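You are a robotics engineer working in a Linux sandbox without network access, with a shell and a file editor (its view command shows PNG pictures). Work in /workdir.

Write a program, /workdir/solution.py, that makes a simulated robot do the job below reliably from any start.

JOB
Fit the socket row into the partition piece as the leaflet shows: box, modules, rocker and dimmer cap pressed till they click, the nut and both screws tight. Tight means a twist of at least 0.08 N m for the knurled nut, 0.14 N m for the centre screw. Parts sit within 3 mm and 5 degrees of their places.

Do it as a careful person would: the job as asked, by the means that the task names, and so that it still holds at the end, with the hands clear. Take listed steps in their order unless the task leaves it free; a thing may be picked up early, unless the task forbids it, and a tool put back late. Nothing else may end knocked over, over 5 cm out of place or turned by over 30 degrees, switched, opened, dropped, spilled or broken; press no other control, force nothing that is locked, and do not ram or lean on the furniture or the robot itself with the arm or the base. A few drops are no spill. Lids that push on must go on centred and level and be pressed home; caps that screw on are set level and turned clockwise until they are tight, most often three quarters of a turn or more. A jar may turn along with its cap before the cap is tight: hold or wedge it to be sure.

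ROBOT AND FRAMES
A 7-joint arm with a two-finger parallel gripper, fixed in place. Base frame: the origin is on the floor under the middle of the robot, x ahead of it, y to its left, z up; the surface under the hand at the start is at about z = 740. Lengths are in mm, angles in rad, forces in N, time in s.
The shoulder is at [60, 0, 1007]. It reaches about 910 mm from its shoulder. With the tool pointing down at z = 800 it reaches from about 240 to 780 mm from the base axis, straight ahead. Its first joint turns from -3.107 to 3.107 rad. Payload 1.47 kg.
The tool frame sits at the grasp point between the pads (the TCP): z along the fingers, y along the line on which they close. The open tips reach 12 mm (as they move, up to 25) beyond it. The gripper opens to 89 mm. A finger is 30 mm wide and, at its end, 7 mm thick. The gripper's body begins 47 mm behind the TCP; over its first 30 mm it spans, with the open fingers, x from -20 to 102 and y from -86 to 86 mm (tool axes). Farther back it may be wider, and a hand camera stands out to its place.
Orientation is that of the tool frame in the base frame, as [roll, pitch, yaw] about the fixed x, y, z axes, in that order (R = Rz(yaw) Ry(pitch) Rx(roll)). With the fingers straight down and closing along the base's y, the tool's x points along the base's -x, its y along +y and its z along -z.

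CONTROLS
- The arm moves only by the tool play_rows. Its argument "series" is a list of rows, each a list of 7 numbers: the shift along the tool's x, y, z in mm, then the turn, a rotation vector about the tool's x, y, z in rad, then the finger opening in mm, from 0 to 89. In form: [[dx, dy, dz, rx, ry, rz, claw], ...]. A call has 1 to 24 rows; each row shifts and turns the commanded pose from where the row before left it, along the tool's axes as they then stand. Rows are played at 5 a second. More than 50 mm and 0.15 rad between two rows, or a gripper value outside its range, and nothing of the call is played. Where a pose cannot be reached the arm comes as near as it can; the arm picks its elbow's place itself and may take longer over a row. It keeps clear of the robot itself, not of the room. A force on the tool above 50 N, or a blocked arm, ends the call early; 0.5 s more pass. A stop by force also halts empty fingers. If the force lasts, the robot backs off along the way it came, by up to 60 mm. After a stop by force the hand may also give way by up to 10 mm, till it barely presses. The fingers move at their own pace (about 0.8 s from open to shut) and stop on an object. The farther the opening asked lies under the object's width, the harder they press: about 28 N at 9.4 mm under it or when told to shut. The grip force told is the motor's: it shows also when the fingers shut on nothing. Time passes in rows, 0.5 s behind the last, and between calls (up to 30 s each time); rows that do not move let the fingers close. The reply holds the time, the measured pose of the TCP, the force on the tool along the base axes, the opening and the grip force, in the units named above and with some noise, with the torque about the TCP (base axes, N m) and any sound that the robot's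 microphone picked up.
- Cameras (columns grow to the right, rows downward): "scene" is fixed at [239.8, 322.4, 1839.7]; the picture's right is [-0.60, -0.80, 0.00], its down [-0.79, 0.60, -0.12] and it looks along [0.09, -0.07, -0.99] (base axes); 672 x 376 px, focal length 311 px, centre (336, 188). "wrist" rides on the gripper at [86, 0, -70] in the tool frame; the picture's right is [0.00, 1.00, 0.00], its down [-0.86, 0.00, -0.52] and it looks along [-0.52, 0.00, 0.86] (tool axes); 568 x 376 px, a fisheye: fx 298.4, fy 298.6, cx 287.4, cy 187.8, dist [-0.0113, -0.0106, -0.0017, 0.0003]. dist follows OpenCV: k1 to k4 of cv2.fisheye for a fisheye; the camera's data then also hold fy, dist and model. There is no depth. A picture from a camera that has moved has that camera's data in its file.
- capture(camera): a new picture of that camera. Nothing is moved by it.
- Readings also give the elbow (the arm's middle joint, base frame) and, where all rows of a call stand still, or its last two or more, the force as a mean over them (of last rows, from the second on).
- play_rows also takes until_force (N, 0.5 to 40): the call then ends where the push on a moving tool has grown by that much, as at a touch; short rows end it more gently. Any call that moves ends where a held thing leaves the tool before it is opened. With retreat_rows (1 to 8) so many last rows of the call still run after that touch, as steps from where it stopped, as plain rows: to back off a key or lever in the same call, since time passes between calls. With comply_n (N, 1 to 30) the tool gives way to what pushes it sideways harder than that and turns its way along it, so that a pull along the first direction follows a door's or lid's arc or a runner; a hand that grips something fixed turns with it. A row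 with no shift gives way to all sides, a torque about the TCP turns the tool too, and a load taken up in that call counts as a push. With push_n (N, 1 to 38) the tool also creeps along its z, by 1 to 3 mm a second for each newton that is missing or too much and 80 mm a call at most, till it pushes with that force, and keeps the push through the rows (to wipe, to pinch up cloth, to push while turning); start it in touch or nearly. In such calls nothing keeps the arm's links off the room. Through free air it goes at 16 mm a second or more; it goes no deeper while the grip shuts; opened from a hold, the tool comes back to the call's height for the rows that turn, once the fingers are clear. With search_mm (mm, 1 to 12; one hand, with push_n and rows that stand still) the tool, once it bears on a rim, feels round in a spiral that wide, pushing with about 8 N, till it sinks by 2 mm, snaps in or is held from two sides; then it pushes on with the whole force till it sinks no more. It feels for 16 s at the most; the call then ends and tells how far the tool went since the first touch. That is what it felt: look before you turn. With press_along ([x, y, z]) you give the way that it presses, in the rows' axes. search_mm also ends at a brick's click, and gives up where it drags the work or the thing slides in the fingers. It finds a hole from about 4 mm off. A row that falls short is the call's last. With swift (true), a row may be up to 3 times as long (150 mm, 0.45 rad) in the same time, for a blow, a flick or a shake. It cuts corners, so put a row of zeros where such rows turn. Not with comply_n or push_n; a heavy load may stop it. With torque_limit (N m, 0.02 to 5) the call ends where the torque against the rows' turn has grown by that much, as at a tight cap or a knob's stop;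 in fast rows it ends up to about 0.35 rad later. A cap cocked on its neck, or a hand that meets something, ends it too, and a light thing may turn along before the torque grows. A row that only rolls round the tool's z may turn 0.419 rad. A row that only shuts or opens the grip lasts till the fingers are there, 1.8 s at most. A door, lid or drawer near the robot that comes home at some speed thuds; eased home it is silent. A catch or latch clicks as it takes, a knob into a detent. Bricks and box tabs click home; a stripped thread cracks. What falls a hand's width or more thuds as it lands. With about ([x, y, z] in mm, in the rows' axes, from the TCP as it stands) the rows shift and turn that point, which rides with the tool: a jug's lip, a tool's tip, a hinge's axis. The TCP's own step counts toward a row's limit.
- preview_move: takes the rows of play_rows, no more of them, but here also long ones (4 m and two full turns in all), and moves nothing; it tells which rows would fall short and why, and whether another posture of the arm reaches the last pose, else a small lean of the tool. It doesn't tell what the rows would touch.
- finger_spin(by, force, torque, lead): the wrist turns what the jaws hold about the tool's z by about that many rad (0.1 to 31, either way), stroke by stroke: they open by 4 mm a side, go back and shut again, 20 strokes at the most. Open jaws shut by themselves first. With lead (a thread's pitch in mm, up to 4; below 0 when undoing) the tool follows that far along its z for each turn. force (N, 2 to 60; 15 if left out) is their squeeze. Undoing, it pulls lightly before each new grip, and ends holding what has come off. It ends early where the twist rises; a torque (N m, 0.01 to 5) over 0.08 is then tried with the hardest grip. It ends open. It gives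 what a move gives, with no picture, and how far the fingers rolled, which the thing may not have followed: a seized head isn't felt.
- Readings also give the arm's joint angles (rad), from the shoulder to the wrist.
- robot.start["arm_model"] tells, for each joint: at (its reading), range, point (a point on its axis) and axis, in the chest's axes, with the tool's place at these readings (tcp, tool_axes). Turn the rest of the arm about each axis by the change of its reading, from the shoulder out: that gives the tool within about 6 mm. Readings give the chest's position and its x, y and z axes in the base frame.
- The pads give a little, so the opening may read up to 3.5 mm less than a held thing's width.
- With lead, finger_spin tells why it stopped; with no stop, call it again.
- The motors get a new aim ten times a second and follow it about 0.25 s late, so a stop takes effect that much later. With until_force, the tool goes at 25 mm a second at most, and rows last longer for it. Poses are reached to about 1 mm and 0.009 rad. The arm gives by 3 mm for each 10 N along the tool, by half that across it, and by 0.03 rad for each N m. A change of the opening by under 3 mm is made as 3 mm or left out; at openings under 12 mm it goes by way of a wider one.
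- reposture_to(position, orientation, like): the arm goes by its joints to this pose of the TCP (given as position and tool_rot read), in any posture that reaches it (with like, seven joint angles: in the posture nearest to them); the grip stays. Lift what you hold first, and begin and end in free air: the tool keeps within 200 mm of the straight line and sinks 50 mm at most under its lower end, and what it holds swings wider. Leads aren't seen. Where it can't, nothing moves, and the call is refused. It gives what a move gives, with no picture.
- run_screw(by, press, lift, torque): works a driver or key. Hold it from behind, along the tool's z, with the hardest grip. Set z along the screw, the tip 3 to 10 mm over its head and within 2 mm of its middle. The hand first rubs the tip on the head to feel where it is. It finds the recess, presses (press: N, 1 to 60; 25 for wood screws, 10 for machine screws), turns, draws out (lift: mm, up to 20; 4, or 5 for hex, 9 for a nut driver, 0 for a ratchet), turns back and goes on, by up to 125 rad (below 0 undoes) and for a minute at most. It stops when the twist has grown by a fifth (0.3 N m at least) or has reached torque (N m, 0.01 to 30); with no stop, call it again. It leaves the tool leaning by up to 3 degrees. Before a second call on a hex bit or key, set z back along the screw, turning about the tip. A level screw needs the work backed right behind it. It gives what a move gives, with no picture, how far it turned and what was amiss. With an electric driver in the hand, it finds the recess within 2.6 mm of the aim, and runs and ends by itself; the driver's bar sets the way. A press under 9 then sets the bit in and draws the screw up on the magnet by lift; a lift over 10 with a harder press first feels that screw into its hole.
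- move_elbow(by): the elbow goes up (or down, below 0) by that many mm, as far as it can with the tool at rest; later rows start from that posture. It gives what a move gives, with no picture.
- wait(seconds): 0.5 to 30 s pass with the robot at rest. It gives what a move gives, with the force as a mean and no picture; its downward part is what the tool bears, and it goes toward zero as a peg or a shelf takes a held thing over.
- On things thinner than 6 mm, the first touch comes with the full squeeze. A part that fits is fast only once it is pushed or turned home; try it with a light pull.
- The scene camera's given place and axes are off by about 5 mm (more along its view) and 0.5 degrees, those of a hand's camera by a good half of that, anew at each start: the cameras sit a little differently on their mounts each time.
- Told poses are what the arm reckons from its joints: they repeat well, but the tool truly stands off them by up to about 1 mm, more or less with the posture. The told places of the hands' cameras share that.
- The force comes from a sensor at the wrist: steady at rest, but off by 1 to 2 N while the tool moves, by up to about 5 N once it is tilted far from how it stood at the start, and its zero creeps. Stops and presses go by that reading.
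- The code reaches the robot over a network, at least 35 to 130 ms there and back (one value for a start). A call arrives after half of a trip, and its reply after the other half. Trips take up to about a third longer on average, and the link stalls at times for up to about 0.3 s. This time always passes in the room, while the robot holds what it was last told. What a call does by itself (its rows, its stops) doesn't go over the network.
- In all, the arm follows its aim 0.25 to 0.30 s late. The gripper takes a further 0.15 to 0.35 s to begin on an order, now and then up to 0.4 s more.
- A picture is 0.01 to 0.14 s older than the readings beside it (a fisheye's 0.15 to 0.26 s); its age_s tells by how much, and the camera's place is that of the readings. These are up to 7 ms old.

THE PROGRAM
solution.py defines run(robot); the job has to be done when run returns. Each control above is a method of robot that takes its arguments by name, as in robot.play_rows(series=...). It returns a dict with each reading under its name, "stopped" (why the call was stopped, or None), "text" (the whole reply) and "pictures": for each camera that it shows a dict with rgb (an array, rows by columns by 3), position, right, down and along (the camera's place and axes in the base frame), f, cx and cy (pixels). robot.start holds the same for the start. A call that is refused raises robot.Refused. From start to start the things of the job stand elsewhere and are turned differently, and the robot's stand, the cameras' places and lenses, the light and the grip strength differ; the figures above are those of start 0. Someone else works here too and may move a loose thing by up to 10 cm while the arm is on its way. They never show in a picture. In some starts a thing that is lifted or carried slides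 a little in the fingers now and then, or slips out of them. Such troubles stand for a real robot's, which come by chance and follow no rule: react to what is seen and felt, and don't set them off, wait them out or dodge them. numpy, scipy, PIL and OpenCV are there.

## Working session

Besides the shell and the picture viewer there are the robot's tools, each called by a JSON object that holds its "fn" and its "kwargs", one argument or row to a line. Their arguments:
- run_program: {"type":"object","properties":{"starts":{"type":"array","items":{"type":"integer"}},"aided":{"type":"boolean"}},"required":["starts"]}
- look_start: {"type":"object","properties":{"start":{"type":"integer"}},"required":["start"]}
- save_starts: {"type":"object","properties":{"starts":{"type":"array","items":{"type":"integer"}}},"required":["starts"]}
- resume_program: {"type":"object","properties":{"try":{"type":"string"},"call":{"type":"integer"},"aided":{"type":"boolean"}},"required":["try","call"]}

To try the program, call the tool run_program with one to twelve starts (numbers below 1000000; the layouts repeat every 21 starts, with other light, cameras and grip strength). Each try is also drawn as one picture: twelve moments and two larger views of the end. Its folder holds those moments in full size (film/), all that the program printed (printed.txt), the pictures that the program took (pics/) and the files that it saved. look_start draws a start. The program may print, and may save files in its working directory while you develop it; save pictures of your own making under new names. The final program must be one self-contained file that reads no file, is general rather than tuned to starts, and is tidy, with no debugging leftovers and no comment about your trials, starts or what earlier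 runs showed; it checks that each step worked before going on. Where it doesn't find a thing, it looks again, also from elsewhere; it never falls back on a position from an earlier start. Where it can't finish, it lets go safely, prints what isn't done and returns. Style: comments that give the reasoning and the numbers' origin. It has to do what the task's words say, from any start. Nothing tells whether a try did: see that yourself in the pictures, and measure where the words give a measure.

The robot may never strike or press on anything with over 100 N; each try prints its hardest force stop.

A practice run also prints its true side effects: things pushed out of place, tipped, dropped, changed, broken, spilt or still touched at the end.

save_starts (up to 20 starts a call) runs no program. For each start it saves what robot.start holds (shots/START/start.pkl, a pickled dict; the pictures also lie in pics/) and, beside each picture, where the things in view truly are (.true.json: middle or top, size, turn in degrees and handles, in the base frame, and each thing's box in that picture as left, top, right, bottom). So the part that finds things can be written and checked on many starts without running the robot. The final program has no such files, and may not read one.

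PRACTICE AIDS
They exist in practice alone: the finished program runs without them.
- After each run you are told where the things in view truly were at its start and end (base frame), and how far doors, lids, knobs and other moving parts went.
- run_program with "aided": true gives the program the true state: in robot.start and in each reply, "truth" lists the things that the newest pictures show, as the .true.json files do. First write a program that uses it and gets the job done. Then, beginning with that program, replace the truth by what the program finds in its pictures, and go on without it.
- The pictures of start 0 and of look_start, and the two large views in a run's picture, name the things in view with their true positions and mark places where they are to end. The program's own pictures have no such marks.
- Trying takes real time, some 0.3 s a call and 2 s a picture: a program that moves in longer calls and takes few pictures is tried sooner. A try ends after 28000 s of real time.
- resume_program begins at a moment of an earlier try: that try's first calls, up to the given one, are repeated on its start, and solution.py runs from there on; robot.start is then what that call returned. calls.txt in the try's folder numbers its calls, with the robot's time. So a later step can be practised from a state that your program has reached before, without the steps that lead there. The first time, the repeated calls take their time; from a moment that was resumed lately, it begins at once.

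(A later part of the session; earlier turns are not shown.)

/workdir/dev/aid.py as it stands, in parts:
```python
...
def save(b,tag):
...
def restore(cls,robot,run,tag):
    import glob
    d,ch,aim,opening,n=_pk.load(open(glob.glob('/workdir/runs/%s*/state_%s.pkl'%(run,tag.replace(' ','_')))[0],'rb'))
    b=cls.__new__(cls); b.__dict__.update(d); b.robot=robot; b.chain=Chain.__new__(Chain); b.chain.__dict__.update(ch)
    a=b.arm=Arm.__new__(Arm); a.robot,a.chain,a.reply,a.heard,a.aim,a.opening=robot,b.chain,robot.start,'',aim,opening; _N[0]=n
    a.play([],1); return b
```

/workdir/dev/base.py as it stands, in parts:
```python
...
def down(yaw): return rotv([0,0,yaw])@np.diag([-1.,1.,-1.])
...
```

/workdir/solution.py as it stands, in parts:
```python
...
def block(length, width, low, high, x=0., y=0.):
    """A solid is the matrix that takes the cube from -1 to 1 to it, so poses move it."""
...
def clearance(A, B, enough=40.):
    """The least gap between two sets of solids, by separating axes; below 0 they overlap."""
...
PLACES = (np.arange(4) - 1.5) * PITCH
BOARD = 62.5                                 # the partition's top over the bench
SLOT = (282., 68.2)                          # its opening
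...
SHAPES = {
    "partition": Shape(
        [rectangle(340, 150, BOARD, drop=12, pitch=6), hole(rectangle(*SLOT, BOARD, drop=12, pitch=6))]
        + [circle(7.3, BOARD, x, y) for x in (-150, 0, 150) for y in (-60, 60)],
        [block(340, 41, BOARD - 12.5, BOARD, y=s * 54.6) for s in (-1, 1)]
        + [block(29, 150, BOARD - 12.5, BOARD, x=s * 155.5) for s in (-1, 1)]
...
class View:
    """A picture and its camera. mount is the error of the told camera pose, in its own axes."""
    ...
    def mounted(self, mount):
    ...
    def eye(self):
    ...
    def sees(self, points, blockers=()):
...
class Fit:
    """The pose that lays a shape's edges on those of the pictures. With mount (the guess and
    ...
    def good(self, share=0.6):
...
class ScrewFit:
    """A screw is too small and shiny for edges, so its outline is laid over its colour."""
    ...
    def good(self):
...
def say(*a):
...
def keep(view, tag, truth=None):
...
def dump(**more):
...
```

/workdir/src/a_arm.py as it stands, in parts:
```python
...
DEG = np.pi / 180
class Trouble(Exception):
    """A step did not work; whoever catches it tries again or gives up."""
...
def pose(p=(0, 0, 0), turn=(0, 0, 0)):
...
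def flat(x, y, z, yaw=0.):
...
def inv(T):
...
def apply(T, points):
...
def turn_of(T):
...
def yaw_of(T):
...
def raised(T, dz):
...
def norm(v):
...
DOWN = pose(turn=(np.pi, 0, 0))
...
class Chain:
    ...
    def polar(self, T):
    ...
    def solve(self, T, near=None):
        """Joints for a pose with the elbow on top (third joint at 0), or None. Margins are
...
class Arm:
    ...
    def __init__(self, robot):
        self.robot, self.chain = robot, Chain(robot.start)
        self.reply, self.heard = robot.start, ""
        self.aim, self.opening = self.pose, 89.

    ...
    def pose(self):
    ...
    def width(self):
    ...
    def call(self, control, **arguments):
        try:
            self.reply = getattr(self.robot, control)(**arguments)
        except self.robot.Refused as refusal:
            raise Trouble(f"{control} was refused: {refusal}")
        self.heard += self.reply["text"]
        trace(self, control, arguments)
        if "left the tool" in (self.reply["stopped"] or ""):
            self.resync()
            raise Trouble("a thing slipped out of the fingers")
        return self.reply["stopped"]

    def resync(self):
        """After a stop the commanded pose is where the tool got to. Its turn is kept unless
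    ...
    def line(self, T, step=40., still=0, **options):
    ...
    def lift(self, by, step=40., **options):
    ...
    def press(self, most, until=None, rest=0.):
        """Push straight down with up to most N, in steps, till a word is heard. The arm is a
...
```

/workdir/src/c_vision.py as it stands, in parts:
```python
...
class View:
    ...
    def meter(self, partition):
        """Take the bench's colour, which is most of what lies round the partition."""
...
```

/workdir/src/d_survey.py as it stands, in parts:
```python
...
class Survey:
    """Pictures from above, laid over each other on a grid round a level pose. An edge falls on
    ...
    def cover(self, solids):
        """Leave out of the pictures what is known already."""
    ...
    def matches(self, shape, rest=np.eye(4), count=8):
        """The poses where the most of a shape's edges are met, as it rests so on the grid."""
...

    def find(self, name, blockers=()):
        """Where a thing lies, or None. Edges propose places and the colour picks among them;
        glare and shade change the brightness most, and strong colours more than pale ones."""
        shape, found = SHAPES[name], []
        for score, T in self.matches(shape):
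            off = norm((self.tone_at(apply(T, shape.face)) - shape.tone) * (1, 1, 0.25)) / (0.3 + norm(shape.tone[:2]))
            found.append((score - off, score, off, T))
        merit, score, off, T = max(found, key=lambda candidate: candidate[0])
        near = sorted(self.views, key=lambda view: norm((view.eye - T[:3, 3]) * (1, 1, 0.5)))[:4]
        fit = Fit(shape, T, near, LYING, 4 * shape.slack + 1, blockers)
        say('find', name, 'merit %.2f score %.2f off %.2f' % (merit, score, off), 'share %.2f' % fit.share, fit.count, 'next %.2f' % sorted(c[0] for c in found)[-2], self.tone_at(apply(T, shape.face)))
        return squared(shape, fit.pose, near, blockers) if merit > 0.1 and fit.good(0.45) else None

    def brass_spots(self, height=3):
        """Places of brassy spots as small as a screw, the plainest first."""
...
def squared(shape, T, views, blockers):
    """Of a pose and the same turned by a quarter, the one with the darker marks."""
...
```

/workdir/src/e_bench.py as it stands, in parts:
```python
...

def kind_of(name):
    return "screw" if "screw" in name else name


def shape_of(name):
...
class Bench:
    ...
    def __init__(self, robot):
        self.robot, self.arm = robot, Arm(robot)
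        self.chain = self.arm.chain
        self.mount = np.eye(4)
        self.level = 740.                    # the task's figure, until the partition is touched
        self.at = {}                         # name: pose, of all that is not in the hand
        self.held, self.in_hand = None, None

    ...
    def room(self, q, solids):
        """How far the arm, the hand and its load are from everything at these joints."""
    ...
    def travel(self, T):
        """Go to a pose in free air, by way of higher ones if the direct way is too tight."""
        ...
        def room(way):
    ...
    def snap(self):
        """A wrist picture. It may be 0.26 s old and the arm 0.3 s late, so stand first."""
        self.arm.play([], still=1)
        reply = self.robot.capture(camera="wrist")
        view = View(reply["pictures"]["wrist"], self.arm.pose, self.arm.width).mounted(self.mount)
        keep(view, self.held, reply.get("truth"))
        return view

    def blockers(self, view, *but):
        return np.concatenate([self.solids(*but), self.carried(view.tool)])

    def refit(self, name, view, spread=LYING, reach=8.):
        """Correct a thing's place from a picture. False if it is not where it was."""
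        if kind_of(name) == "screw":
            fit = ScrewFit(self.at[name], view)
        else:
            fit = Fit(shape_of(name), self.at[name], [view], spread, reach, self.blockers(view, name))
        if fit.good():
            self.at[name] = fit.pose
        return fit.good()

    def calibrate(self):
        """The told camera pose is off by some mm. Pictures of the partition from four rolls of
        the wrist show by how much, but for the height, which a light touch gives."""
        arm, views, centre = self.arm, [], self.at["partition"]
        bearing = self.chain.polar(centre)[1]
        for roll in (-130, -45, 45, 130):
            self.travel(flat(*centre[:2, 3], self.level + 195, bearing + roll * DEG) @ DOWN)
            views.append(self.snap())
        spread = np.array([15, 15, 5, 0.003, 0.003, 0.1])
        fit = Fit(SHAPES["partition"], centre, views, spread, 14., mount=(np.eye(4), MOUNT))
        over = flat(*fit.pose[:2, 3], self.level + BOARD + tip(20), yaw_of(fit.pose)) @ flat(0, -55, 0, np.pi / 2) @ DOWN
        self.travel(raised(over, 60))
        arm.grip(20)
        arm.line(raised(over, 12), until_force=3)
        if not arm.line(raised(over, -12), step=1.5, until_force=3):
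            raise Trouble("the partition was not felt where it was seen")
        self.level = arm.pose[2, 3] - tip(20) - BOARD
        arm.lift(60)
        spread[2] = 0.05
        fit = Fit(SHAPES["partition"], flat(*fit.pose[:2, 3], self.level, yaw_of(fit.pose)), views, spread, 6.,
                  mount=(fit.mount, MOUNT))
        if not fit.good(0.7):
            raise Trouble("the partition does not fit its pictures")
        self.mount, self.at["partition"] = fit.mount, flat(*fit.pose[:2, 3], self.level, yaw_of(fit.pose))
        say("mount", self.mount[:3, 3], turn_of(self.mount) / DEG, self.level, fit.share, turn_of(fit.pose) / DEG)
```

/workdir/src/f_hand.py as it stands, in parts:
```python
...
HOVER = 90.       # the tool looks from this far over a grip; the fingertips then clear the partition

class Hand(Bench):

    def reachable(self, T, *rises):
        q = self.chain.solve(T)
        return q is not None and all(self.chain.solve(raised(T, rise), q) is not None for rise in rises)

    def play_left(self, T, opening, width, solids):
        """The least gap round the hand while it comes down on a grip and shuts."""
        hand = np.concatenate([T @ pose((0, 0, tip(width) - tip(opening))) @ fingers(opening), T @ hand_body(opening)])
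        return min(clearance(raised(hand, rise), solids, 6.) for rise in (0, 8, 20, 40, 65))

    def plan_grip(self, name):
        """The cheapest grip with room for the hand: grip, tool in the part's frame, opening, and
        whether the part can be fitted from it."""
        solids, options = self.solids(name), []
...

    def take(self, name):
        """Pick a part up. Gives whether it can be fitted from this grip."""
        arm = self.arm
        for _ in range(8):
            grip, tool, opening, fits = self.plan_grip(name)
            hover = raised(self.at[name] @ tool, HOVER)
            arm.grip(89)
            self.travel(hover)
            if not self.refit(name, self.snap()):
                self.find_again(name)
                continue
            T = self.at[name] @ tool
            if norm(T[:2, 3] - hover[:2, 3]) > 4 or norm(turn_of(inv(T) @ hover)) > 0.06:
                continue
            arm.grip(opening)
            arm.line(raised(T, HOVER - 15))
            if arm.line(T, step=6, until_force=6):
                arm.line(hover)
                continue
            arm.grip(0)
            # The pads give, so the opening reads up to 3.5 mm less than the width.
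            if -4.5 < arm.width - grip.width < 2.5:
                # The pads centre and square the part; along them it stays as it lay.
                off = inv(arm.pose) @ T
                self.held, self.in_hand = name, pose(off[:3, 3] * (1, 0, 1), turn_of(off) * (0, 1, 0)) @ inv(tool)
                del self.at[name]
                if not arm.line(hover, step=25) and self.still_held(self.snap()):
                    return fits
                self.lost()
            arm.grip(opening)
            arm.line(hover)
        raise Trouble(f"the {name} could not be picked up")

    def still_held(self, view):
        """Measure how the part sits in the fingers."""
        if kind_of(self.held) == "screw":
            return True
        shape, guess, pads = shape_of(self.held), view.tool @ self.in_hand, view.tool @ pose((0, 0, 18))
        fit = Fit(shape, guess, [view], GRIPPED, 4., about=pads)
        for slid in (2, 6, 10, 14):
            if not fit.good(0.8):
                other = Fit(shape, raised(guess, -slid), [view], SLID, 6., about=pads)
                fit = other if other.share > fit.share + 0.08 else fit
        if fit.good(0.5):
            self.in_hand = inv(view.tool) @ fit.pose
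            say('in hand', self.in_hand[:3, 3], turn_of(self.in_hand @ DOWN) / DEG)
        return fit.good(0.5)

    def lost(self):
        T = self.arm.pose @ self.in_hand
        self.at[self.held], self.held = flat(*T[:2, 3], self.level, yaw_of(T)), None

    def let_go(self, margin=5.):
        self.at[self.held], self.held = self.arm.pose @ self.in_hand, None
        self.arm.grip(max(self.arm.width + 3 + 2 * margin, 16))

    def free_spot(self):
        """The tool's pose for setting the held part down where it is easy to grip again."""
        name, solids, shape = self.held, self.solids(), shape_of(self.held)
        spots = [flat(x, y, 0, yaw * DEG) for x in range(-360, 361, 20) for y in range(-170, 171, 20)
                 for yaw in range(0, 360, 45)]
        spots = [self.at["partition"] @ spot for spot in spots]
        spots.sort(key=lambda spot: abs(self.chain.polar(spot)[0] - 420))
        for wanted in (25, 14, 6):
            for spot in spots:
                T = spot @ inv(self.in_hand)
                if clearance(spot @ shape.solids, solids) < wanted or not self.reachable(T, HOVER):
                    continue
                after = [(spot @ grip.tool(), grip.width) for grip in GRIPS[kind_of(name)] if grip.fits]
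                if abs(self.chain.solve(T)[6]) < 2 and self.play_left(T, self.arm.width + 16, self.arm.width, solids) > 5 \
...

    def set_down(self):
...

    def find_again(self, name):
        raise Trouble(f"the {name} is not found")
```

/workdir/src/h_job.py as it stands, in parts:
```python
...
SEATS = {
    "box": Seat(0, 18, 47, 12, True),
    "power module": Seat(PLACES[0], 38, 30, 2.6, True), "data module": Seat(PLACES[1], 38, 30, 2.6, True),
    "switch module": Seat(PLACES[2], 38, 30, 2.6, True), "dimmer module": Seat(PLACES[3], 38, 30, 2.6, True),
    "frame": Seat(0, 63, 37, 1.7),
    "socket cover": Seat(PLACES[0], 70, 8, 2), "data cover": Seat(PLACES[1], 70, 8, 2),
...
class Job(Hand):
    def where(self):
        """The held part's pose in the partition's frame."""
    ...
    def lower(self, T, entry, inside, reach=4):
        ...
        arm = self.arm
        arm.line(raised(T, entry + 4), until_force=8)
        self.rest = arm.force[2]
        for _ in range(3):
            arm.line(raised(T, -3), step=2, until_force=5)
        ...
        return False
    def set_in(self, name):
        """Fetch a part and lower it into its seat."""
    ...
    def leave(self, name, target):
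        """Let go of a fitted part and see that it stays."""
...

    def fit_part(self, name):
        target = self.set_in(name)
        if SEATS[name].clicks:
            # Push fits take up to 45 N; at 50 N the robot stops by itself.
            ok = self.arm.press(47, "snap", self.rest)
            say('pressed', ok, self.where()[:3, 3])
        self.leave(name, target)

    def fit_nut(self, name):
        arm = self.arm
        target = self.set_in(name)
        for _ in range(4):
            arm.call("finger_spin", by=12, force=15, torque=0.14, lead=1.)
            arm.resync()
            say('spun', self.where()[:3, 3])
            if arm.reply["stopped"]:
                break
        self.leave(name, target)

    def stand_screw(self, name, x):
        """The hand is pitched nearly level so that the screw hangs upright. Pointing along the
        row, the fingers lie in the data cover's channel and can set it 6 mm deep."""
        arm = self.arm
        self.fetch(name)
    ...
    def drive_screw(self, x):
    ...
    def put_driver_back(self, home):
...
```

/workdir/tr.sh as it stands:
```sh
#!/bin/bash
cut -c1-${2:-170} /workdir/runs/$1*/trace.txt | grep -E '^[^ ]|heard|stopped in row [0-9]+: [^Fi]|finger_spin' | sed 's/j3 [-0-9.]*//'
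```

```bash
cd /workdir; python3 - <<'E'
s=open('src/d_survey.py').read()
s=s.replace("def find(self, name, blockers=()):","def find(self, name, blockers=(), least=0.1):").replace("merit > 0.1 and","merit > least and")
open('src/d_survey.py','w').write(s)

s=open('src/e_bench.py').read()
s=s.replace('''def kind_of(name):
    return "screw" if "screw" in name else name
''','''SCREWS = ("first screw", "second screw")
PARTS = ("box", "frame", "dimmer module", "data module", "power module", "switch module",
         "socket cover", "data cover", "dimmer cover", "rocker", "cap", "nut")
# A camera that looks straight down, the top of its picture toward a level pose's +x.
LOOKING_DOWN = flat(0, 0, 0, -np.pi / 2) @ DOWN


def kind_of(name):
    return "screw" if name in SCREWS else name
''')
s=s.replace('''        self.mount = np.eye(4)
''','''        self.mount = np.eye(4)
        self.camera = inv(self.arm.pose) @ View(robot.start["pictures"]["wrist"]).told
''')
s=s.replace('''        keep(view, self.held, reply.get("truth"))
        return view
''','''        keep(view, self.held, reply.get("truth"))
        return view

    def look(self, point, height, heading=0.):
        """A picture of a point from that far above, or None. Where the arm cannot bring the
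        camera straight over it, the camera leans."""
        frame, solids = flat(*point[:2], self.level, self.chain.polar(pose(point))[1] + heading), self.solids()
        for lean in np.array([0, 10, -10, 20, -20, 30, -30, 40]) * DEG:
            T = frame @ pose((-height * np.tan(lean), 0, height), (0, -lean, 0)) @ LOOKING_DOWN @ inv(self.camera)
            q = self.chain.solve(T)
            if q is not None and self.room(q, solids) > 20:
                self.travel(T)
                view = self.snap()
                return view.meter(self.at["partition"]) if "partition" in self.at else view
        return None

    def look_over(self, frame, xs, ys, height):
        """Pictures of a grid of points, taken to and fro."""
        points = [(x, y, 0) for row, y in enumerate(ys) for x in xs[::(-1) ** row]]
        views = [self.look(point, height) for point in apply(frame, points)]
        return [view for view in views if view]
''')
s=s.replace('''        if kind_of(name) == "screw":
            fit = ScrewFit(self.at[name], view)
        else:
            fit = Fit(shape_of(name), self.at[name], [view], spread, reach, self.blockers(view, name))
        if fit.good():
            self.at[name] = fit.pose
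        return fit.good()
''','''        shape, blockers = shape_of(name), self.blockers(view, name)
        fit = ScrewFit(self.at[name], view) if name in SCREWS else Fit(shape, self.at[name], [view], spread, reach, blockers)
        if fit.good():
            self.at[name] = squared(shape, fit.pose, [view], blockers)
        return fit.good()
''')
s=s.replace('''            views.append(self.snap())
        spread = np.array([15''','''            views.append(self.snap().meter(centre))
        spread = np.array([15''')
s=s.replace('''        arm.lift(60)
''','''        arm.lift(60)
        arm.grip(89)
''')
s+='''        return views

    def find_partition(self):
        """From 560 mm up the fisheye takes in all that the arm can reach in one direction."""
        self.arm.lift(max(0, self.level + 380 - self.arm.pose[2, 3]))
        for bearing in np.array([0, 40, -40, 80, -80]) * DEG:
            frame = flat(*self.chain.shoulder[:2], self.level, bearing) @ pose((480, 0, 0))
            view = self.look(frame[:3, 3], 560)
            if view:
                survey = Survey([view], frame, (400, 620), 3.)
                view.meter(next(survey.matches(SHAPES["partition"]))[1])
                T = survey.find("partition", least=0.4)
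                if T is not None:
                    # Its x runs to the right as the leaflet is read, from the robot's side.
                    away = (T[:3, 3] - self.chain.shoulder) @ T[:3, 1] > 0
                    self.at["partition"] = flat(*T[:2, 3], self.level, yaw_of(T) + np.pi * (not away))
                    return
        raise Trouble("the partition is not found")

    def spot(self, name, survey, least=0.1):
        """Search a survey for a thing, with all that is known left out of it. Gives whether it is there."""
        self.at.pop(name, None)
        survey.cover(self.solids())
        if name not in SCREWS:
            T = survey.find(name, self.solids(), least)
            if T is not None:
                self.at[name] = T
            return T is not None
        # From afar a screw is a speck. A close look shows whether it is one, and how it lies.
        near = (T for T in survey.brass_spots() if self.chain.polar(T)[0] < 860)
        for T, _ in zip(near, range(4)):
            for heading in (0, 50 * DEG, -50 * DEG):
                view = self.look(T[:3, 3], 215, heading)
                if view and view.sees(raised(T, 3)[None, :3, 3], self.solids())[0]:
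                    fit = ScrewFit(T, view)
                    if fit.good():
                        self.at[name] = fit.pose
                        return True
                    break
        return False

    def survey_bench(self, shift=0., height=400.):
        """Twelve pictures cover the bench as far as the arm reaches; from 400 mm up the fingers
        stay over the leaflet and the driver."""
        return self.look_over(self.at["partition"] @ pose((shift, shift, 0)), (-380, -140, 100, 320), (-150, 20, 190), height)

    def whole(self, views):
        return Survey(views, self.at["partition"] @ pose((-20, 50, 0)), (500, 330))

    def explore(self):
        """Find the tall things first, so that the camera can then be calibrated lower down."""
        self.find_partition()
        views = []
        for shift, height in ((0, 400), (-50, 440), (50, 440)):
            views += self.survey_bench(shift, height)
            behind = Survey(views, self.at["partition"] @ pose((0, 230, 0)), (450, 150))
            if self.spot("leaflet", behind) and self.spot("tool block", self.whole(views)):
                break
        else:
            raise Trouble("the leaflet or the driver is not found")
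        self.at["driver"] = self.at["tool block"]
        views += self.calibrate()
        survey = self.whole([view.mounted(self.mount) for view in views])
        self.spot("tool block", survey)
        self.at["driver"] = self.at.setdefault("tool block", self.at["driver"])
        for name in PARTS:
            self.spot(name, survey)
        for name in ("hand driver", "strip"):
            self.spot(name, survey, 0.3)
        for name in SCREWS:
            self.spot(name, survey)
        for name in (*PARTS, *SCREWS):
            if name not in self.at:
                self.find_again(name)
        for name, T in self.at.items(): R = inv(self.at['partition']) @ T; say('at', name, R[:3, 3], round(yaw_of(R) / DEG))

    def find_again(self, name):
        """Look round where a thing was last, then over the whole bench, from new places each time."""
        last = self.at.pop(name, None)
        self.arm.grip(89)
        if last is not None:
            frame = flat(*last[:2, 3], self.level, yaw_of(self.at["partition"]))
            if self.spot(name, Survey(self.look_over(frame, (-70, 70), (-70, 70), 330), frame, (220, 220)), 0.2):
                return
        for shift, height in ((30, 400), (-40, 330)):
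            if self.spot(name, self.whole(self.survey_bench(shift, height))):
                return
        raise Trouble(f"the {name} is not found")
'''
s=s.replace('''        self.spot("tool block", survey)
        self.at["driver"] = self.at.setdefault("tool block", self.at["driver"])
''','''        rough = self.at.pop("driver")
        self.spot("tool block", survey)
        self.at["driver"] = self.at.setdefault("tool block", rough)
''')
open('src/e_bench.py','w').write(s)

s=open('src/f_hand.py').read()
a=s.index("    def take(self, name):"); b=s.index("    def still_held(")
s=s[:a]+'''    def take(self, name):
        """Pick a part up. Gives whether it can be fitted from this grip."""
        arm = self.arm
        if name in self.astray:
            self.find_again(name)
            self.astray.remove(name)
        for _ in range(8):
            grip, tool, opening, fits = self.plan_grip(name)
            hover = raised(self.at[name] @ tool, HOVER)
            arm.grip(89)
            self.travel(hover)
            if not self.refit(name, self.snap()):
                self.find_again(name)
                continue
            T = self.at[name] @ tool
            if norm(T[:2, 3] - hover[:2, 3]) > 4 or norm(turn_of(inv(T) @ hover)) > 0.06 + 0.1 * (name in SCREWS):
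                continue
            arm.grip(opening)
            if not (arm.line(raised(T, HOVER - 15)) or arm.line(T, step=6, until_force=6)):
                arm.grip(0)
                # The pads give, so the opening reads up to 3.5 mm less than the width.
                if -4.5 < arm.width - grip.width < 2.5 and arm.width > 0.5:
                    # The pads centre and square the part; along them it stays as it lay.
                    off = inv(arm.pose) @ T
                    self.held, self.in_hand = name, pose(off[:3, 3] * (1, 0, 1), turn_of(off) * (0, 1, 0)) @ inv(tool)
                    self.gripped = arm.width
                    del self.at[name]
                    arm.line(hover, step=25)
                    return self.still_held(self.snap()) and fits
                say('bad width', arm.width)
                arm.grip(opening)
            arm.line(hover)
        raise Trouble(f"the {name} could not be picked up")

'''+s[b:]
s=s.replace('''        if kind_of(self.held) == "screw":
            return True
''','''        if self.empty():
            raise Trouble(f"the {self.held} slipped out of the fingers")
        if self.held in SCREWS:
            return True
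''')
a=s.index("    def lost(self):"); b=s.index("    def let_go(")
s=s[:a]+'''    def empty(self):
        return self.arm.slipped or self.arm.width < max(0.5, self.gripped - 5)

    def recover(self):
        """After a trouble: get clear, and get the hand free without dropping anything."""
        arm = self.arm
        if self.held and self.empty():
            T = arm.pose @ self.in_hand
            self.astray.add(self.held)
            self.at[self.held], self.held = flat(*T[:2, 3], self.level, yaw_of(T)), None
        arm.slipped = False
        arm.resync()
        arm.lift(np.clip(self.level + 200 - arm.pose[2, 3], 0, 80), step=15)
        if self.held:
            self.set_down()

'''+s[b:]
a=s.index("\n    def find_again(")
s=s[:a]
s=s.replace('''        spots.sort(key=''','''        # What lies between things that stand on the bench is bench.
        hull = cv2.convexHull(np.float32([T[:2, 3] for T in self.at.values()]))
        spots = [spot for spot in spots if cv2.pointPolygonTest(hull, tuple(spot[:2, 3]), True) > -10]
        spots.sort(key=''')
s=s.replace('''class Hand(Bench):
''','''class Hand(Bench):

    def __init__(self, robot):
        super().__init__(robot)
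        self.astray = set()                  # parts that fell, and have to be looked for
        self.gripped = 0.                    # the opening when the held part was taken
''')
open('src/f_hand.py','w').write(s)

s=open('src/a_arm.py').read()
s=s.replace('''self.reply, self.heard = robot.start, ""''','''self.reply, self.heard, self.slipped = robot.start, "", False''')
s=s.replace('''            self.resync()
            raise Trouble("a thing slipped''','''            self.slipped = True
            raise Trouble("a thing slipped''')
open('src/a_arm.py','w').write(s)

s=open('src/h_job.py').read()
a=s.index("    def fit_part("); b=s.index("    def stand_screw(")
s=s[:a]+'''    def fit_part(self, name):
        target = self.set_in(name)
        # Push fits take up to 45 N; at 50 N the robot stops by itself.
        if SEATS[name].clicks and not ("snap" in self.arm.heard or self.arm.press(47, "snap", self.rest)):
            say('no click', self.where()[:3, 3])
            raise Trouble(f"the {name} does not click")
        say('pressed', self.where()[:3, 3])
        self.leave(name, target)

    def fit_nut(self, name):
        arm = self.arm
        target = self.set_in(name)
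        for _ in range(6):
            stopped = arm.call("finger_spin", by=20, force=15, torque=0.14, lead=1.)
            arm.resync()
            say('spun', self.where()[:3, 3])
            if stopped:
                break
        if not (stopped and "torque asked for" in stopped):
            raise Trouble("the nut does not get tight")
        self.leave(name, target)

'''+s[b:]
s=s.replace('''        arm.line(raised(T, entry + 4), until_force=8)
        self.rest''','''        arm.line(raised(T, entry + 4), until_force=8)
        arm.heard = ""
        self.rest''')
s+='''
    def tighten_screws(self):
        home = self.at["tool block"]
        self.take("driver")
        for x in PLACES[:2]:
            self.drive_screw(x)
        self.put_driver_back(home)

    def clear_opening(self):
        """What lies under the opening would be shut in by the box."""
        shaft = self.at["partition"] @ block(SLOT[0] + 40, SLOT[1], 0, BOARD)[None]
        inside = [name for name in (*PARTS, *SCREWS) if clearance(self.at[name] @ shape_of(name).solids, shaft) < 0]
        for name in sorted(inside, key=lambda name: -shape_of(name).height):
            self.take(name)
            self.set_down()

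    def steps(self):
        """The leaflet's steps in its order."""
        def fit(*names):
            return [(f"the {name}", self.fit_nut if name == "nut" else self.fit_part, name) for name in names]

        return [("finding the parts", self.explore), ("clearing the opening", self.clear_opening),
                *fit("box", "power module", "data module", "switch module", "dimmer module", "frame",
                     "socket cover", "data cover"),
                ("the data cover's screw", self.stand_screw, SCREWS[0], PLACES[1]),
                ("the socket cover's screw", self.stand_screw, SCREWS[1], PLACES[0]),
                ("tightening the screws", self.tighten_screws), *fit("rocker", "dimmer cover", "nut", "cap")]
'''
open('src/h_job.py','w').write(s)
E
cat > dev/t7.py <<'E'
def go(b,first=None):
    import traceback
    steps=b.steps()
    if first: steps=steps[[s[0] for s in steps].index(first)+1:]
    for what,step,*a in steps:
        for attempt in range(2):
            try: step(*a); break
            except Trouble as t:
                say('TROUBLE',what,t); print('TROUBLE',what,t); save(b,'trouble')
                if attempt or 'not found' in str(t): return
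                b.recover()
        save(b,what)
    print('ALL DONE')
def run(robot):
  try: go(Job(robot))
  finally: dump()
E
sed -i "s/a.robot,a.chain,a.reply,a.heard,a.aim,a.opening=robot,b.chain,robot.start,'',aim,opening/a.robot,a.chain,a.reply,a.heard,a.aim,a.opening,a.slipped=robot,b.chain,robot.start,'',aim,opening,False/" dev/aid.py
./build.sh dev/t7.py; python3 -m pyflakes solution.py 2>/dev/null | head; python3 -c "import solution"
```

```text
(no output)
```

{"fn": "run_program", "kwargs": {
  "starts": [14,15,1]
}}

```text
start 14: the program ran to its end; ended at 24 s after 23 calls; force stops 0; side effects: none; picture: runs/035_start14/film.png
truly, at the start (base frame, mm): four-way frame middle [460.0, 185.0, 746.0], turned 0.0 degrees; socket cover middle [351.0, 66.0, 747.0], turned -102.0 degrees; data cover middle [486.0, 289.0, 747.0], turned -83.0 degrees; dimmer cover middle [392.0, 311.0, 744.0], turned 152.0 degrees; cavity box middle [355.0, -132.0, 765.0], turned 78.0 degrees; power module middle [479.0, -289.0, 759.0], turned 88.0 degrees; data module middle [337.0, -418.0, 759.0], turned 159.0 degrees; switch module middle [602.0, -291.0, 759.0], turned -62.0 degrees; dimmer module middle [447.0, -388.0, 770.0], turned -11.0 degrees; switch rocker middle [784.0, 219.0, 747.0], turned -165.0 degrees; knurled nut middle [686.0, -304.0, 744.0], turned 126.0 degrees; dimmer cap middle [626.0, -18.0, 751.0], turned 55.0 degrees; centre screw middle [554.0, -404.0, 744.0], turned 38.0 degrees
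truly, at the end (base frame, mm): four-way frame middle [460.0, 185.0, 746.0], turned 0.0 degrees; socket cover middle [351.0, 66.0, 747.0], turned -102.0 degrees; data cover middle [486.0, 289.0, 747.0], turned -83.0 degrees; dimmer cover middle [392.0, 311.0, 744.0], turned 152.0 degrees; cavity box middle [355.0, -132.0, 765.0], turned 78.0 degrees; power module middle [479.0, -289.0, 759.0], turned 88.0 degrees; data module middle [337.0, -418.0, 759.0], turned 159.0 degrees; switch module middle [602.0, -291.0, 759.0], turned -62.0 degrees; dimmer module middle [447.0, -388.0, 770.0], turned -11.0 degrees; switch rocker middle [784.0, 219.0, 747.0], turned -165.0 degrees; knurled nut middle [686.0, -304.0, 744.0], turned 126.0 degrees; dimmer cap middle [626.0, -18.0, 751.0], turned 55.0 degrees; centre screw middle [554.0, -404.0, 744.0], turned 38.0 degrees; centre screw middle [618.0, -438.0, 744.0], turned -15.0 degrees; cross screwdriver middle [398.0, 394.0, 755.0], turned 1.0 degrees; electric cross screwdriver middle [595.0, 379.0, 899.0], turned 0.0 degrees
TROUBLE finding the parts reposture_to was refused: it found no way there; nothing moved
TROUBLE finding the parts reposture_to was refused: it found no way there; nothing moved

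start 15: the program ran to its end; ended at 518 s after 353 calls; force stops 0; side effects: none; picture: runs/035_start15/film.png
truly, at the start (base frame, mm): four-way frame middle [324.0, 431.0, 746.0], turned 43.0 degrees; socket cover middle [183.0, 456.0, 747.0], turned 151.0 degrees; data cover middle [379.0, 640.0, 747.0], turned -13.0 degrees; dimmer cover middle [260.0, 540.0, 744.0], turned -13.0 degrees; cavity box middle [417.0, 203.0, 765.0], turned -47.0 degrees; power module middle [689.0, 87.0, 759.0], turned -66.0 degrees; data module middle [645.0, -48.0, 759.0], turned -137.0 degrees; switch module middle [853.0, 184.0, 759.0], turned -158.0 degrees; dimmer module middle [573.0, 39.0, 770.0], turned -88.0 degrees; switch rocker middle [466.0, 571.0, 747.0], turned -134.0 degrees; knurled nut middle [772.0, 284.0, 744.0], turned 20.0 degrees; dimmer cap middle [655.0, 385.0, 751.0], turned -24.0 degrees; electric cross screwdriver middle [294.0, 689.0, 899.0], turned 45.0 degrees; way bar (green end pushed in: it drives in; red: o middle [298.0, 685.0, 848.0], slid to 5.0 (shut -5.0, open 5.0); cross screwdriver middle [166.0, 551.0, 755.0], turned 44.0 degrees; electric cross screwdriver shaft middle [294.0, 689.0, 795.0], turned to -0.0 degrees (shut 0.0, open 360.0)
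truly, at the end (base frame, mm): four-way frame middle [534.0, 308.0, 809.0], turned -45.0 degrees; socket cover middle [458.0, 383.0, 818.0], turned 135.0 degrees; data cover middle [509.0, 333.0, 817.0], turned -45.0 degrees; dimmer cover middle [260.0, 540.0, 744.0], turned -13.0 degrees; switch module middle [559.0, 282.0, 797.0], turned -45.0 degrees; dimmer module middle [609.0, 232.0, 808.0], turned -45.0 degrees; switch rocker middle [466.0, 571.0, 747.0], turned -134.0 degrees; knurled nut middle [772.0, 284.0, 744.0], turned 20.0 degrees; dimmer cap middle [655.0, 385.0, 751.0], turned -24.0 degrees; centre screw middle [832.0, 75.0, 744.0], turned -113.0 degrees; centre screw middle [693.0, 323.0, 744.0], turned -7.0 degrees; socket row leaflet middle [796.0, 494.0, 873.0], turned -50.0 degrees; electric cross screwdriver middle [294.0, 689.0, 899.0], turned 45.0 degrees; tool block middle [294.0, 689.0, 775.0], turned 45.0 degrees; cross screwdriver middle [166.0, 551.0, 755.0], turned 44.0 degrees
truly, parts that move: way bar (green end pushed in: it drives in; red: o slides from -5 (shut) to 5 (open) mm: 5 at the start, 5 to 5 on the way, 5 at the end; electric cross screwdriver shaft turns from 0 (shut) to 360 (open) degrees: -0 at the start, -0 to -0 on the way, -0 at the end
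TROUBLE the data cover's screw there is no room to grip the first screw
TROUBLE the data cover's screw there is no room to grip the first screw

start 1: the program crashed; ended at 234 s after 140 calls; force stops 0; side effects: none; picture: runs/035_start1/film.png
truly, at the start (base frame, mm): four-way frame middle [434.0, 228.0, 746.0], turned -9.0 degrees; socket cover middle [342.0, 369.0, 747.0], turned -72.0 degrees; data cover middle [620.0, 341.0, 747.0], turned -100.0 degrees; dimmer cover middle [489.0, 343.0, 744.0], turned -99.0 degrees; cavity box middle [341.0, -58.0, 765.0], turned -87.0 degrees; power module middle [457.0, -218.0, 759.0], turned -164.0 degrees; data module middle [349.0, -361.0, 759.0], turned -89.0 degrees; switch module middle [454.0, -336.0, 759.0], turned 72.0 degrees; dimmer module middle [335.0, -261.0, 770.0], turned -95.0 degrees; switch rocker middle [622.0, 113.0, 747.0], turned -2.0 degrees; knurled nut middle [638.0, -395.0, 744.0], turned 67.0 degrees; dimmer cap middle [503.0, -30.0, 751.0], turned -130.0 degrees; centre screw middle [575.0, -358.0, 744.0], turned 142.0 degrees; electric cross screwdriver middle [595.0, 429.0, 899.0], turned 0.0 degrees; way bar (green end pushed in: it drives in; red: o middle [595.0, 424.0, 848.0], slid to 5.0 (shut -5.0, open 5.0); cross screwdriver middle [399.0, 443.0, 755.0], turned 0.0 degrees
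truly, at the end (base frame, mm): four-way frame middle [434.0, 228.0, 746.0], turned -9.0 degrees; socket cover middle [342.0, 369.0, 747.0], turned -72.0 degrees; data cover middle [620.0, 341.0, 747.0], turned -100.0 degrees; dimmer cover middle [489.0, 343.0, 744.0], turned -99.0 degrees; cavity box middle [495.0, -10.0, 783.0], turned -90.0 degrees; power module middle [339.0, -156.0, 759.0], turned 136.0 degrees; data module middle [349.0, -361.0, 759.0], turned -89.0 degrees; switch module middle [454.0, -336.0, 759.0], turned 72.0 degrees; dimmer module middle [335.0, -261.0, 770.0], turned -95.0 degrees; switch rocker middle [622.0, 113.0, 747.0], turned -2.0 degrees; knurled nut middle [638.0, -395.0, 744.0], turned 67.0 degrees; dimmer cap middle [365.0, 151.0, 751.0], turned -130.0 degrees; centre screw middle [289.0, -322.0, 744.0], turned 101.0 degrees; centre screw middle [575.0, -358.0, 744.0], turned 142.0 degrees
truly, parts that move: way bar (green end pushed in: it drives in; red: o slides from -5 (shut) to 5 (open) mm: 5 at the start, 5 to 5 on the way, 5 at the end; electric cross screwdriver shaft turns from 0 (shut) to 360 (open) degrees: -0 at the start, -0 to -0 on the way, -0 at the end
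TROUBLE the power module reposture_to was refused: it found no way there; nothing moved
Traceback (most recent call last):
  File "solution.py", line 1533, in run
    try: go(Job(robot))
         ~~^^^^^^^^^^^^
  File "solution.py", line 1525, in go
    try: step(*a); break
         ~~~~^^^^
  File "solution.py", line 1336, in fit_part
    target = self.set_in(name)
  File "solution.py", line 1314, in set_in
    self.fetch(name)
    ~~~~~~~~~~^^^^^^
  File "solution.py", line 1228, in fetch
    if self.take(name):
       ~~~~~~~~~^^^^^^
  File "solution.py", line 1129, in take
    grip, tool, opening, fits = self.plan_grip(name)
                                ~~~~~~~~~~~~~~^^^^^^
  File "solution.py", line 1109, in plan_grip
    T = self.at[name] @ tool
        ~~~~~~~^^^^^^
KeyError: 'power module'
```

```bash
cd /workdir; tail -8 runs/035_start14/trace.txt | cut -c1-200; echo; grep -B12 -A12 TROUBLE runs/035_start1/trace.txt | cut -c1-200; ./tr.sh 035_start15 200 | grep -v "^at\|^in hand"
```

```text
  #16 reposture_to  t 20.5 [321.1, 293.2, 1036.9] F [0.3, 0.5, -0.3] w 88.9 0.0 j3 0.02 
  #17 rows1  t 21.4 [321.1, 293.2, 1036.8] F [0.2, 0.5, -0.2] w 88.9 0.1 j3 0.01 
  #18 capture 4 None
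  #19 reposture_to  t 23.0 [310.9, 70.1, 1037.2] F [0.1, 0.3, -0.2] w 88.9 0.0 j3 -0.00 
  #20 rows1  t 23.9 [311.0, 70.5, 1037.2] F [0.4, 0.2, -0.3] w 88.9 0.0 j3 0.00 
  #21 capture 5 None
TROUBLE finding the parts reposture_to was refused: it found no way there; nothing moved
== saved trouble at call 21

  #128 rows8 {'until_force': 3} t 218.9 [344.5, -150.3, 804.2] F [-0.2, 0.3, 0.8] w 46.0 27.8 j3 0.00 stopped in row 3: FORCE
  #129 rows3  t 220.5 [344.5, -150.3, 804.2] F [0.0, 0.1, 0.3] w 59.3 0.1 j3 0.00 
  #130 rows3  t 221.7 [343.8, -149.9, 894.1] F [-0.1, 0.1, -0.1] w 59.3 0.0 j3 0.01 
  #131 rows3  t 223.5 [344.2, -150.1, 894.3] F [0.1, 0.1, 0.1] w 88.9 0.0 j3 0.01 
  #132 reposture_to  t 227.8 [344.4, -149.9, 883.3] F [-0.1, 0.0, 0.2] w 88.9 0.0 j3 -0.04 
  #133 rows1  t 228.8 [344.4, -150.0, 883.4] F [0.0, 0.0, 0.1] w 88.9 0.0 j3 -0.04 
  #134 capture 28 None
   fit 20 ['power module'] [ 343.61 -151.12  739.29] [  0.05  -0.02 -43.99] share 0.53 n 165 miss 0.25
  #135 rows3  t 230.1 [344.4, -150.0, 883.4] F [0.0, 0.0, 0.2] w 88.9 0.1 j3 -0.04 
  #136 reposture_to  t 232.4 [276.5, -81.7, 974.1] F [0.3, 0.1, 1.0] w 88.9 0.0 j3 -0.00 
  #137 rows1  t 233.1 [276.6, -81.6, 975.1] F [0.3, -0.1, 1.2] w 88.9 0.0 j3 -0.00 
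  #138 capture 29 None
TROUBLE the power module reposture_to was refused: it found no way there; nothing moved
== saved trouble at call 138
  #139 rows1  t 234.1 [276.6, -81.6, 975.0] F [0.3, -0.1, 1.3] w 88.9 0.0 j3 -0.00 
find partition merit 0.76 score 0.76 off 0.00 share 0.99 199 next 0.56 [-0.34  0.19  0.25]
find leaflet merit 0.56 score 0.60 off 0.04 share 0.83 232 next 0.41 [-0.09  0.18 -0.05]
find tool block merit 0.43 score 0.46 off 0.03 share 0.87 445 next -0.23 [ 0.86  0.19 -0.61]
mount [ 1.18  0.49 -1.51] [ 0.02 -0.28 -0.22] 739.8022727742318 0.9762340036563071 [ -0.2    0.08 -45.16]
find tool block merit 0.46 score 0.49 off 0.02 share 0.84 444 next -0.24 [ 0.86  0.19 -0.61]
find box merit 0.71 score 0.86 off 0.15 share 0.98 1240 next 0.50 [ 0.74 -0.68 -0.75]
find frame merit 0.87 score 0.89 off 0.02 share 0.82 1100 next 0.63 [-0.12  0.27  0.43]
find dimmer module merit 0.68 score 0.77 off 0.09 share 0.90 455 next 0.07 [-0.88 -0.36 -0.16]
find data module merit 0.66 score 0.68 off 0.03 share 0.97 509 next 0.14 [-0.62  0.93 -0.58]
find power module merit 0.76 score 0.79 off 0.02 share 1.00 364 next 0.34 [-0.1   0.27 -0.84]
find switch module merit 0.74 score 0.79 off 0.05 share 0.97 514 next 0.38 [-0.12  0.28  0.03]
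find socket cover merit 0.65 score 0.72 off 0.07 share 0.99 376 next -0.06 [ 0.94  0.19 -0.82]
find data cover merit 0.74 score 0.76 off 0.01 share 0.97 432 next 0.30 [-0.24  0.43  0.09]
find dimmer cover merit 0.94 score 0.95 off 0.01 share 0.96 214 next 0.51 [-0.12  0.27  0.39]
find rocker merit 0.80 score 0.82 off 0.02 share 1.00 90 next 0.20 [-0.13  0.29  0.15]
find cap merit 0.61 score 0.75 off 0.13 share 1.00 291 next 0.13 [-0.    0.06 -0.71]
find nut merit 0.72 score 0.78 off 0.06 share 0.94 94 next -0.05 [ 0.05 -0.3   0.04]
find hand driver merit 0.56 score 0.59 off 0.02 share 0.89 330 next 0.39 [-0.07  0.22 -0.71]
find strip merit 0.62 score 0.68 off 0.06 share 0.99 257 next 0.37 [ 0.09 -0.12 -0.01]
brass spot 0.5817549 [118.  72.]
brass spot 0.5098901 [394.   -1.5]
== saved finding the parts at call 64
== saved clearing the opening at call 64
landed 1.8766647986670932 [ 0.44  0.21 19.87]
  #86 rows3  t 139.4 [534.6, 308.1, 801.7] F [-8.1, -5.4, 21.6] w 1.9 24.7  heard: snap
pressed [-0.09 -0.01 18.18]
box in partition [ 0.15 -0.03 17.8 ] [   0.22    0.12 -179.91] 0.9901960784313726
== saved the box at call 92
bad width 0.0
find power module merit 0.76 score 0.80 off 0.03 share 0.98 727 next 0.27 [-0.1   0.27 -0.88]
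landed 1.5304146428341028 [-107.24   -0.66   39.53]
  #139 rows3  t 210.0 [458.8, 383.0, 830.3] F [-2.5, -4.1, 14.5] w 46.0 27.8  heard: snap
pressed [-106.38   -0.07   38.17]
power module in partition [-105.94   -0.25   38.03] [ -0.32   0.15 179.79] 0.9878787878787879
== saved the power module at call 146
landed 0.909301243233358 [-35.09   0.66  38.87]
  #167 rows3  t 250.2 [508.8, 332.7, 830.2] F [-6.3, -5.1, 22.8] w 46.0 27.9  heard: snap
pressed [-35.58   1.95  38.24]
data module in partition [-35.24   0.08  37.98] [   0.41   -0.23 -179.89] 0.9717514124293786
== saved the data module at call 173
landed 1.596818091141813 [35.94  1.32 39.62]
  #211 rows3  t 317.9 [559.1, 282.8, 830.9] F [-6.7, -4.0, 25.7] w 46.0 28.2  heard: snap
pressed [35.63  1.17 38.3 ]
switch module in partition [35.99  0.27 37.62] [ -0.66  -0.25 179.68] 0.9440993788819876
== saved the switch module at call 219
landed 1.070176139102955 [106.71   0.25  39.1 ]
  #241 rows3  t 358.3 [609.4, 232.5, 830.5] F [-7.3, -3.1, 24.9] w 46.0 27.4  heard: snap
pressed [106.92   1.09  37.83]
dimmer module in partition [107.29   1.35  39.02] [ -0.03  -1.51 179.83] 0.948905109489051
== saved the dimmer module at call 248
landed -0.43256213377969743 [ 0.17  0.22 62.57]
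pressed [ 0.19  0.5  62.62]
frame in partition [-0.46  0.1  63.29] [ 0.09 -0.29 -0.01] 1.0
== saved the frame at call 288
landed 0.22599020759378163 [-106.15    0.32   70.21]
pressed [-106.09    0.53   70.18]
socket cover in partition [-106.45   -0.42   69.73] [ 0.07 -0.11 -0.41] 0.9855072463768116
== saved the socket cover at call 311
landed 5.260946886387501 [-35.1    0.98  75.29]
searched 0.16094688638747812 [-35.46  -0.15  70.18]
pressed [-35.77   0.45  69.96]
data cover in partition [-35.71   0.25  69.91] [ 0.44 -0.12  0.1 ] 0.8703703703703703
== saved the data cover at call 352
TROUBLE the data cover's screw there is no room to grip the first screw
== saved trouble at call 352
TROUBLE the data cover's screw there is no room to grip the first screw
== saved trouble at call 353
```

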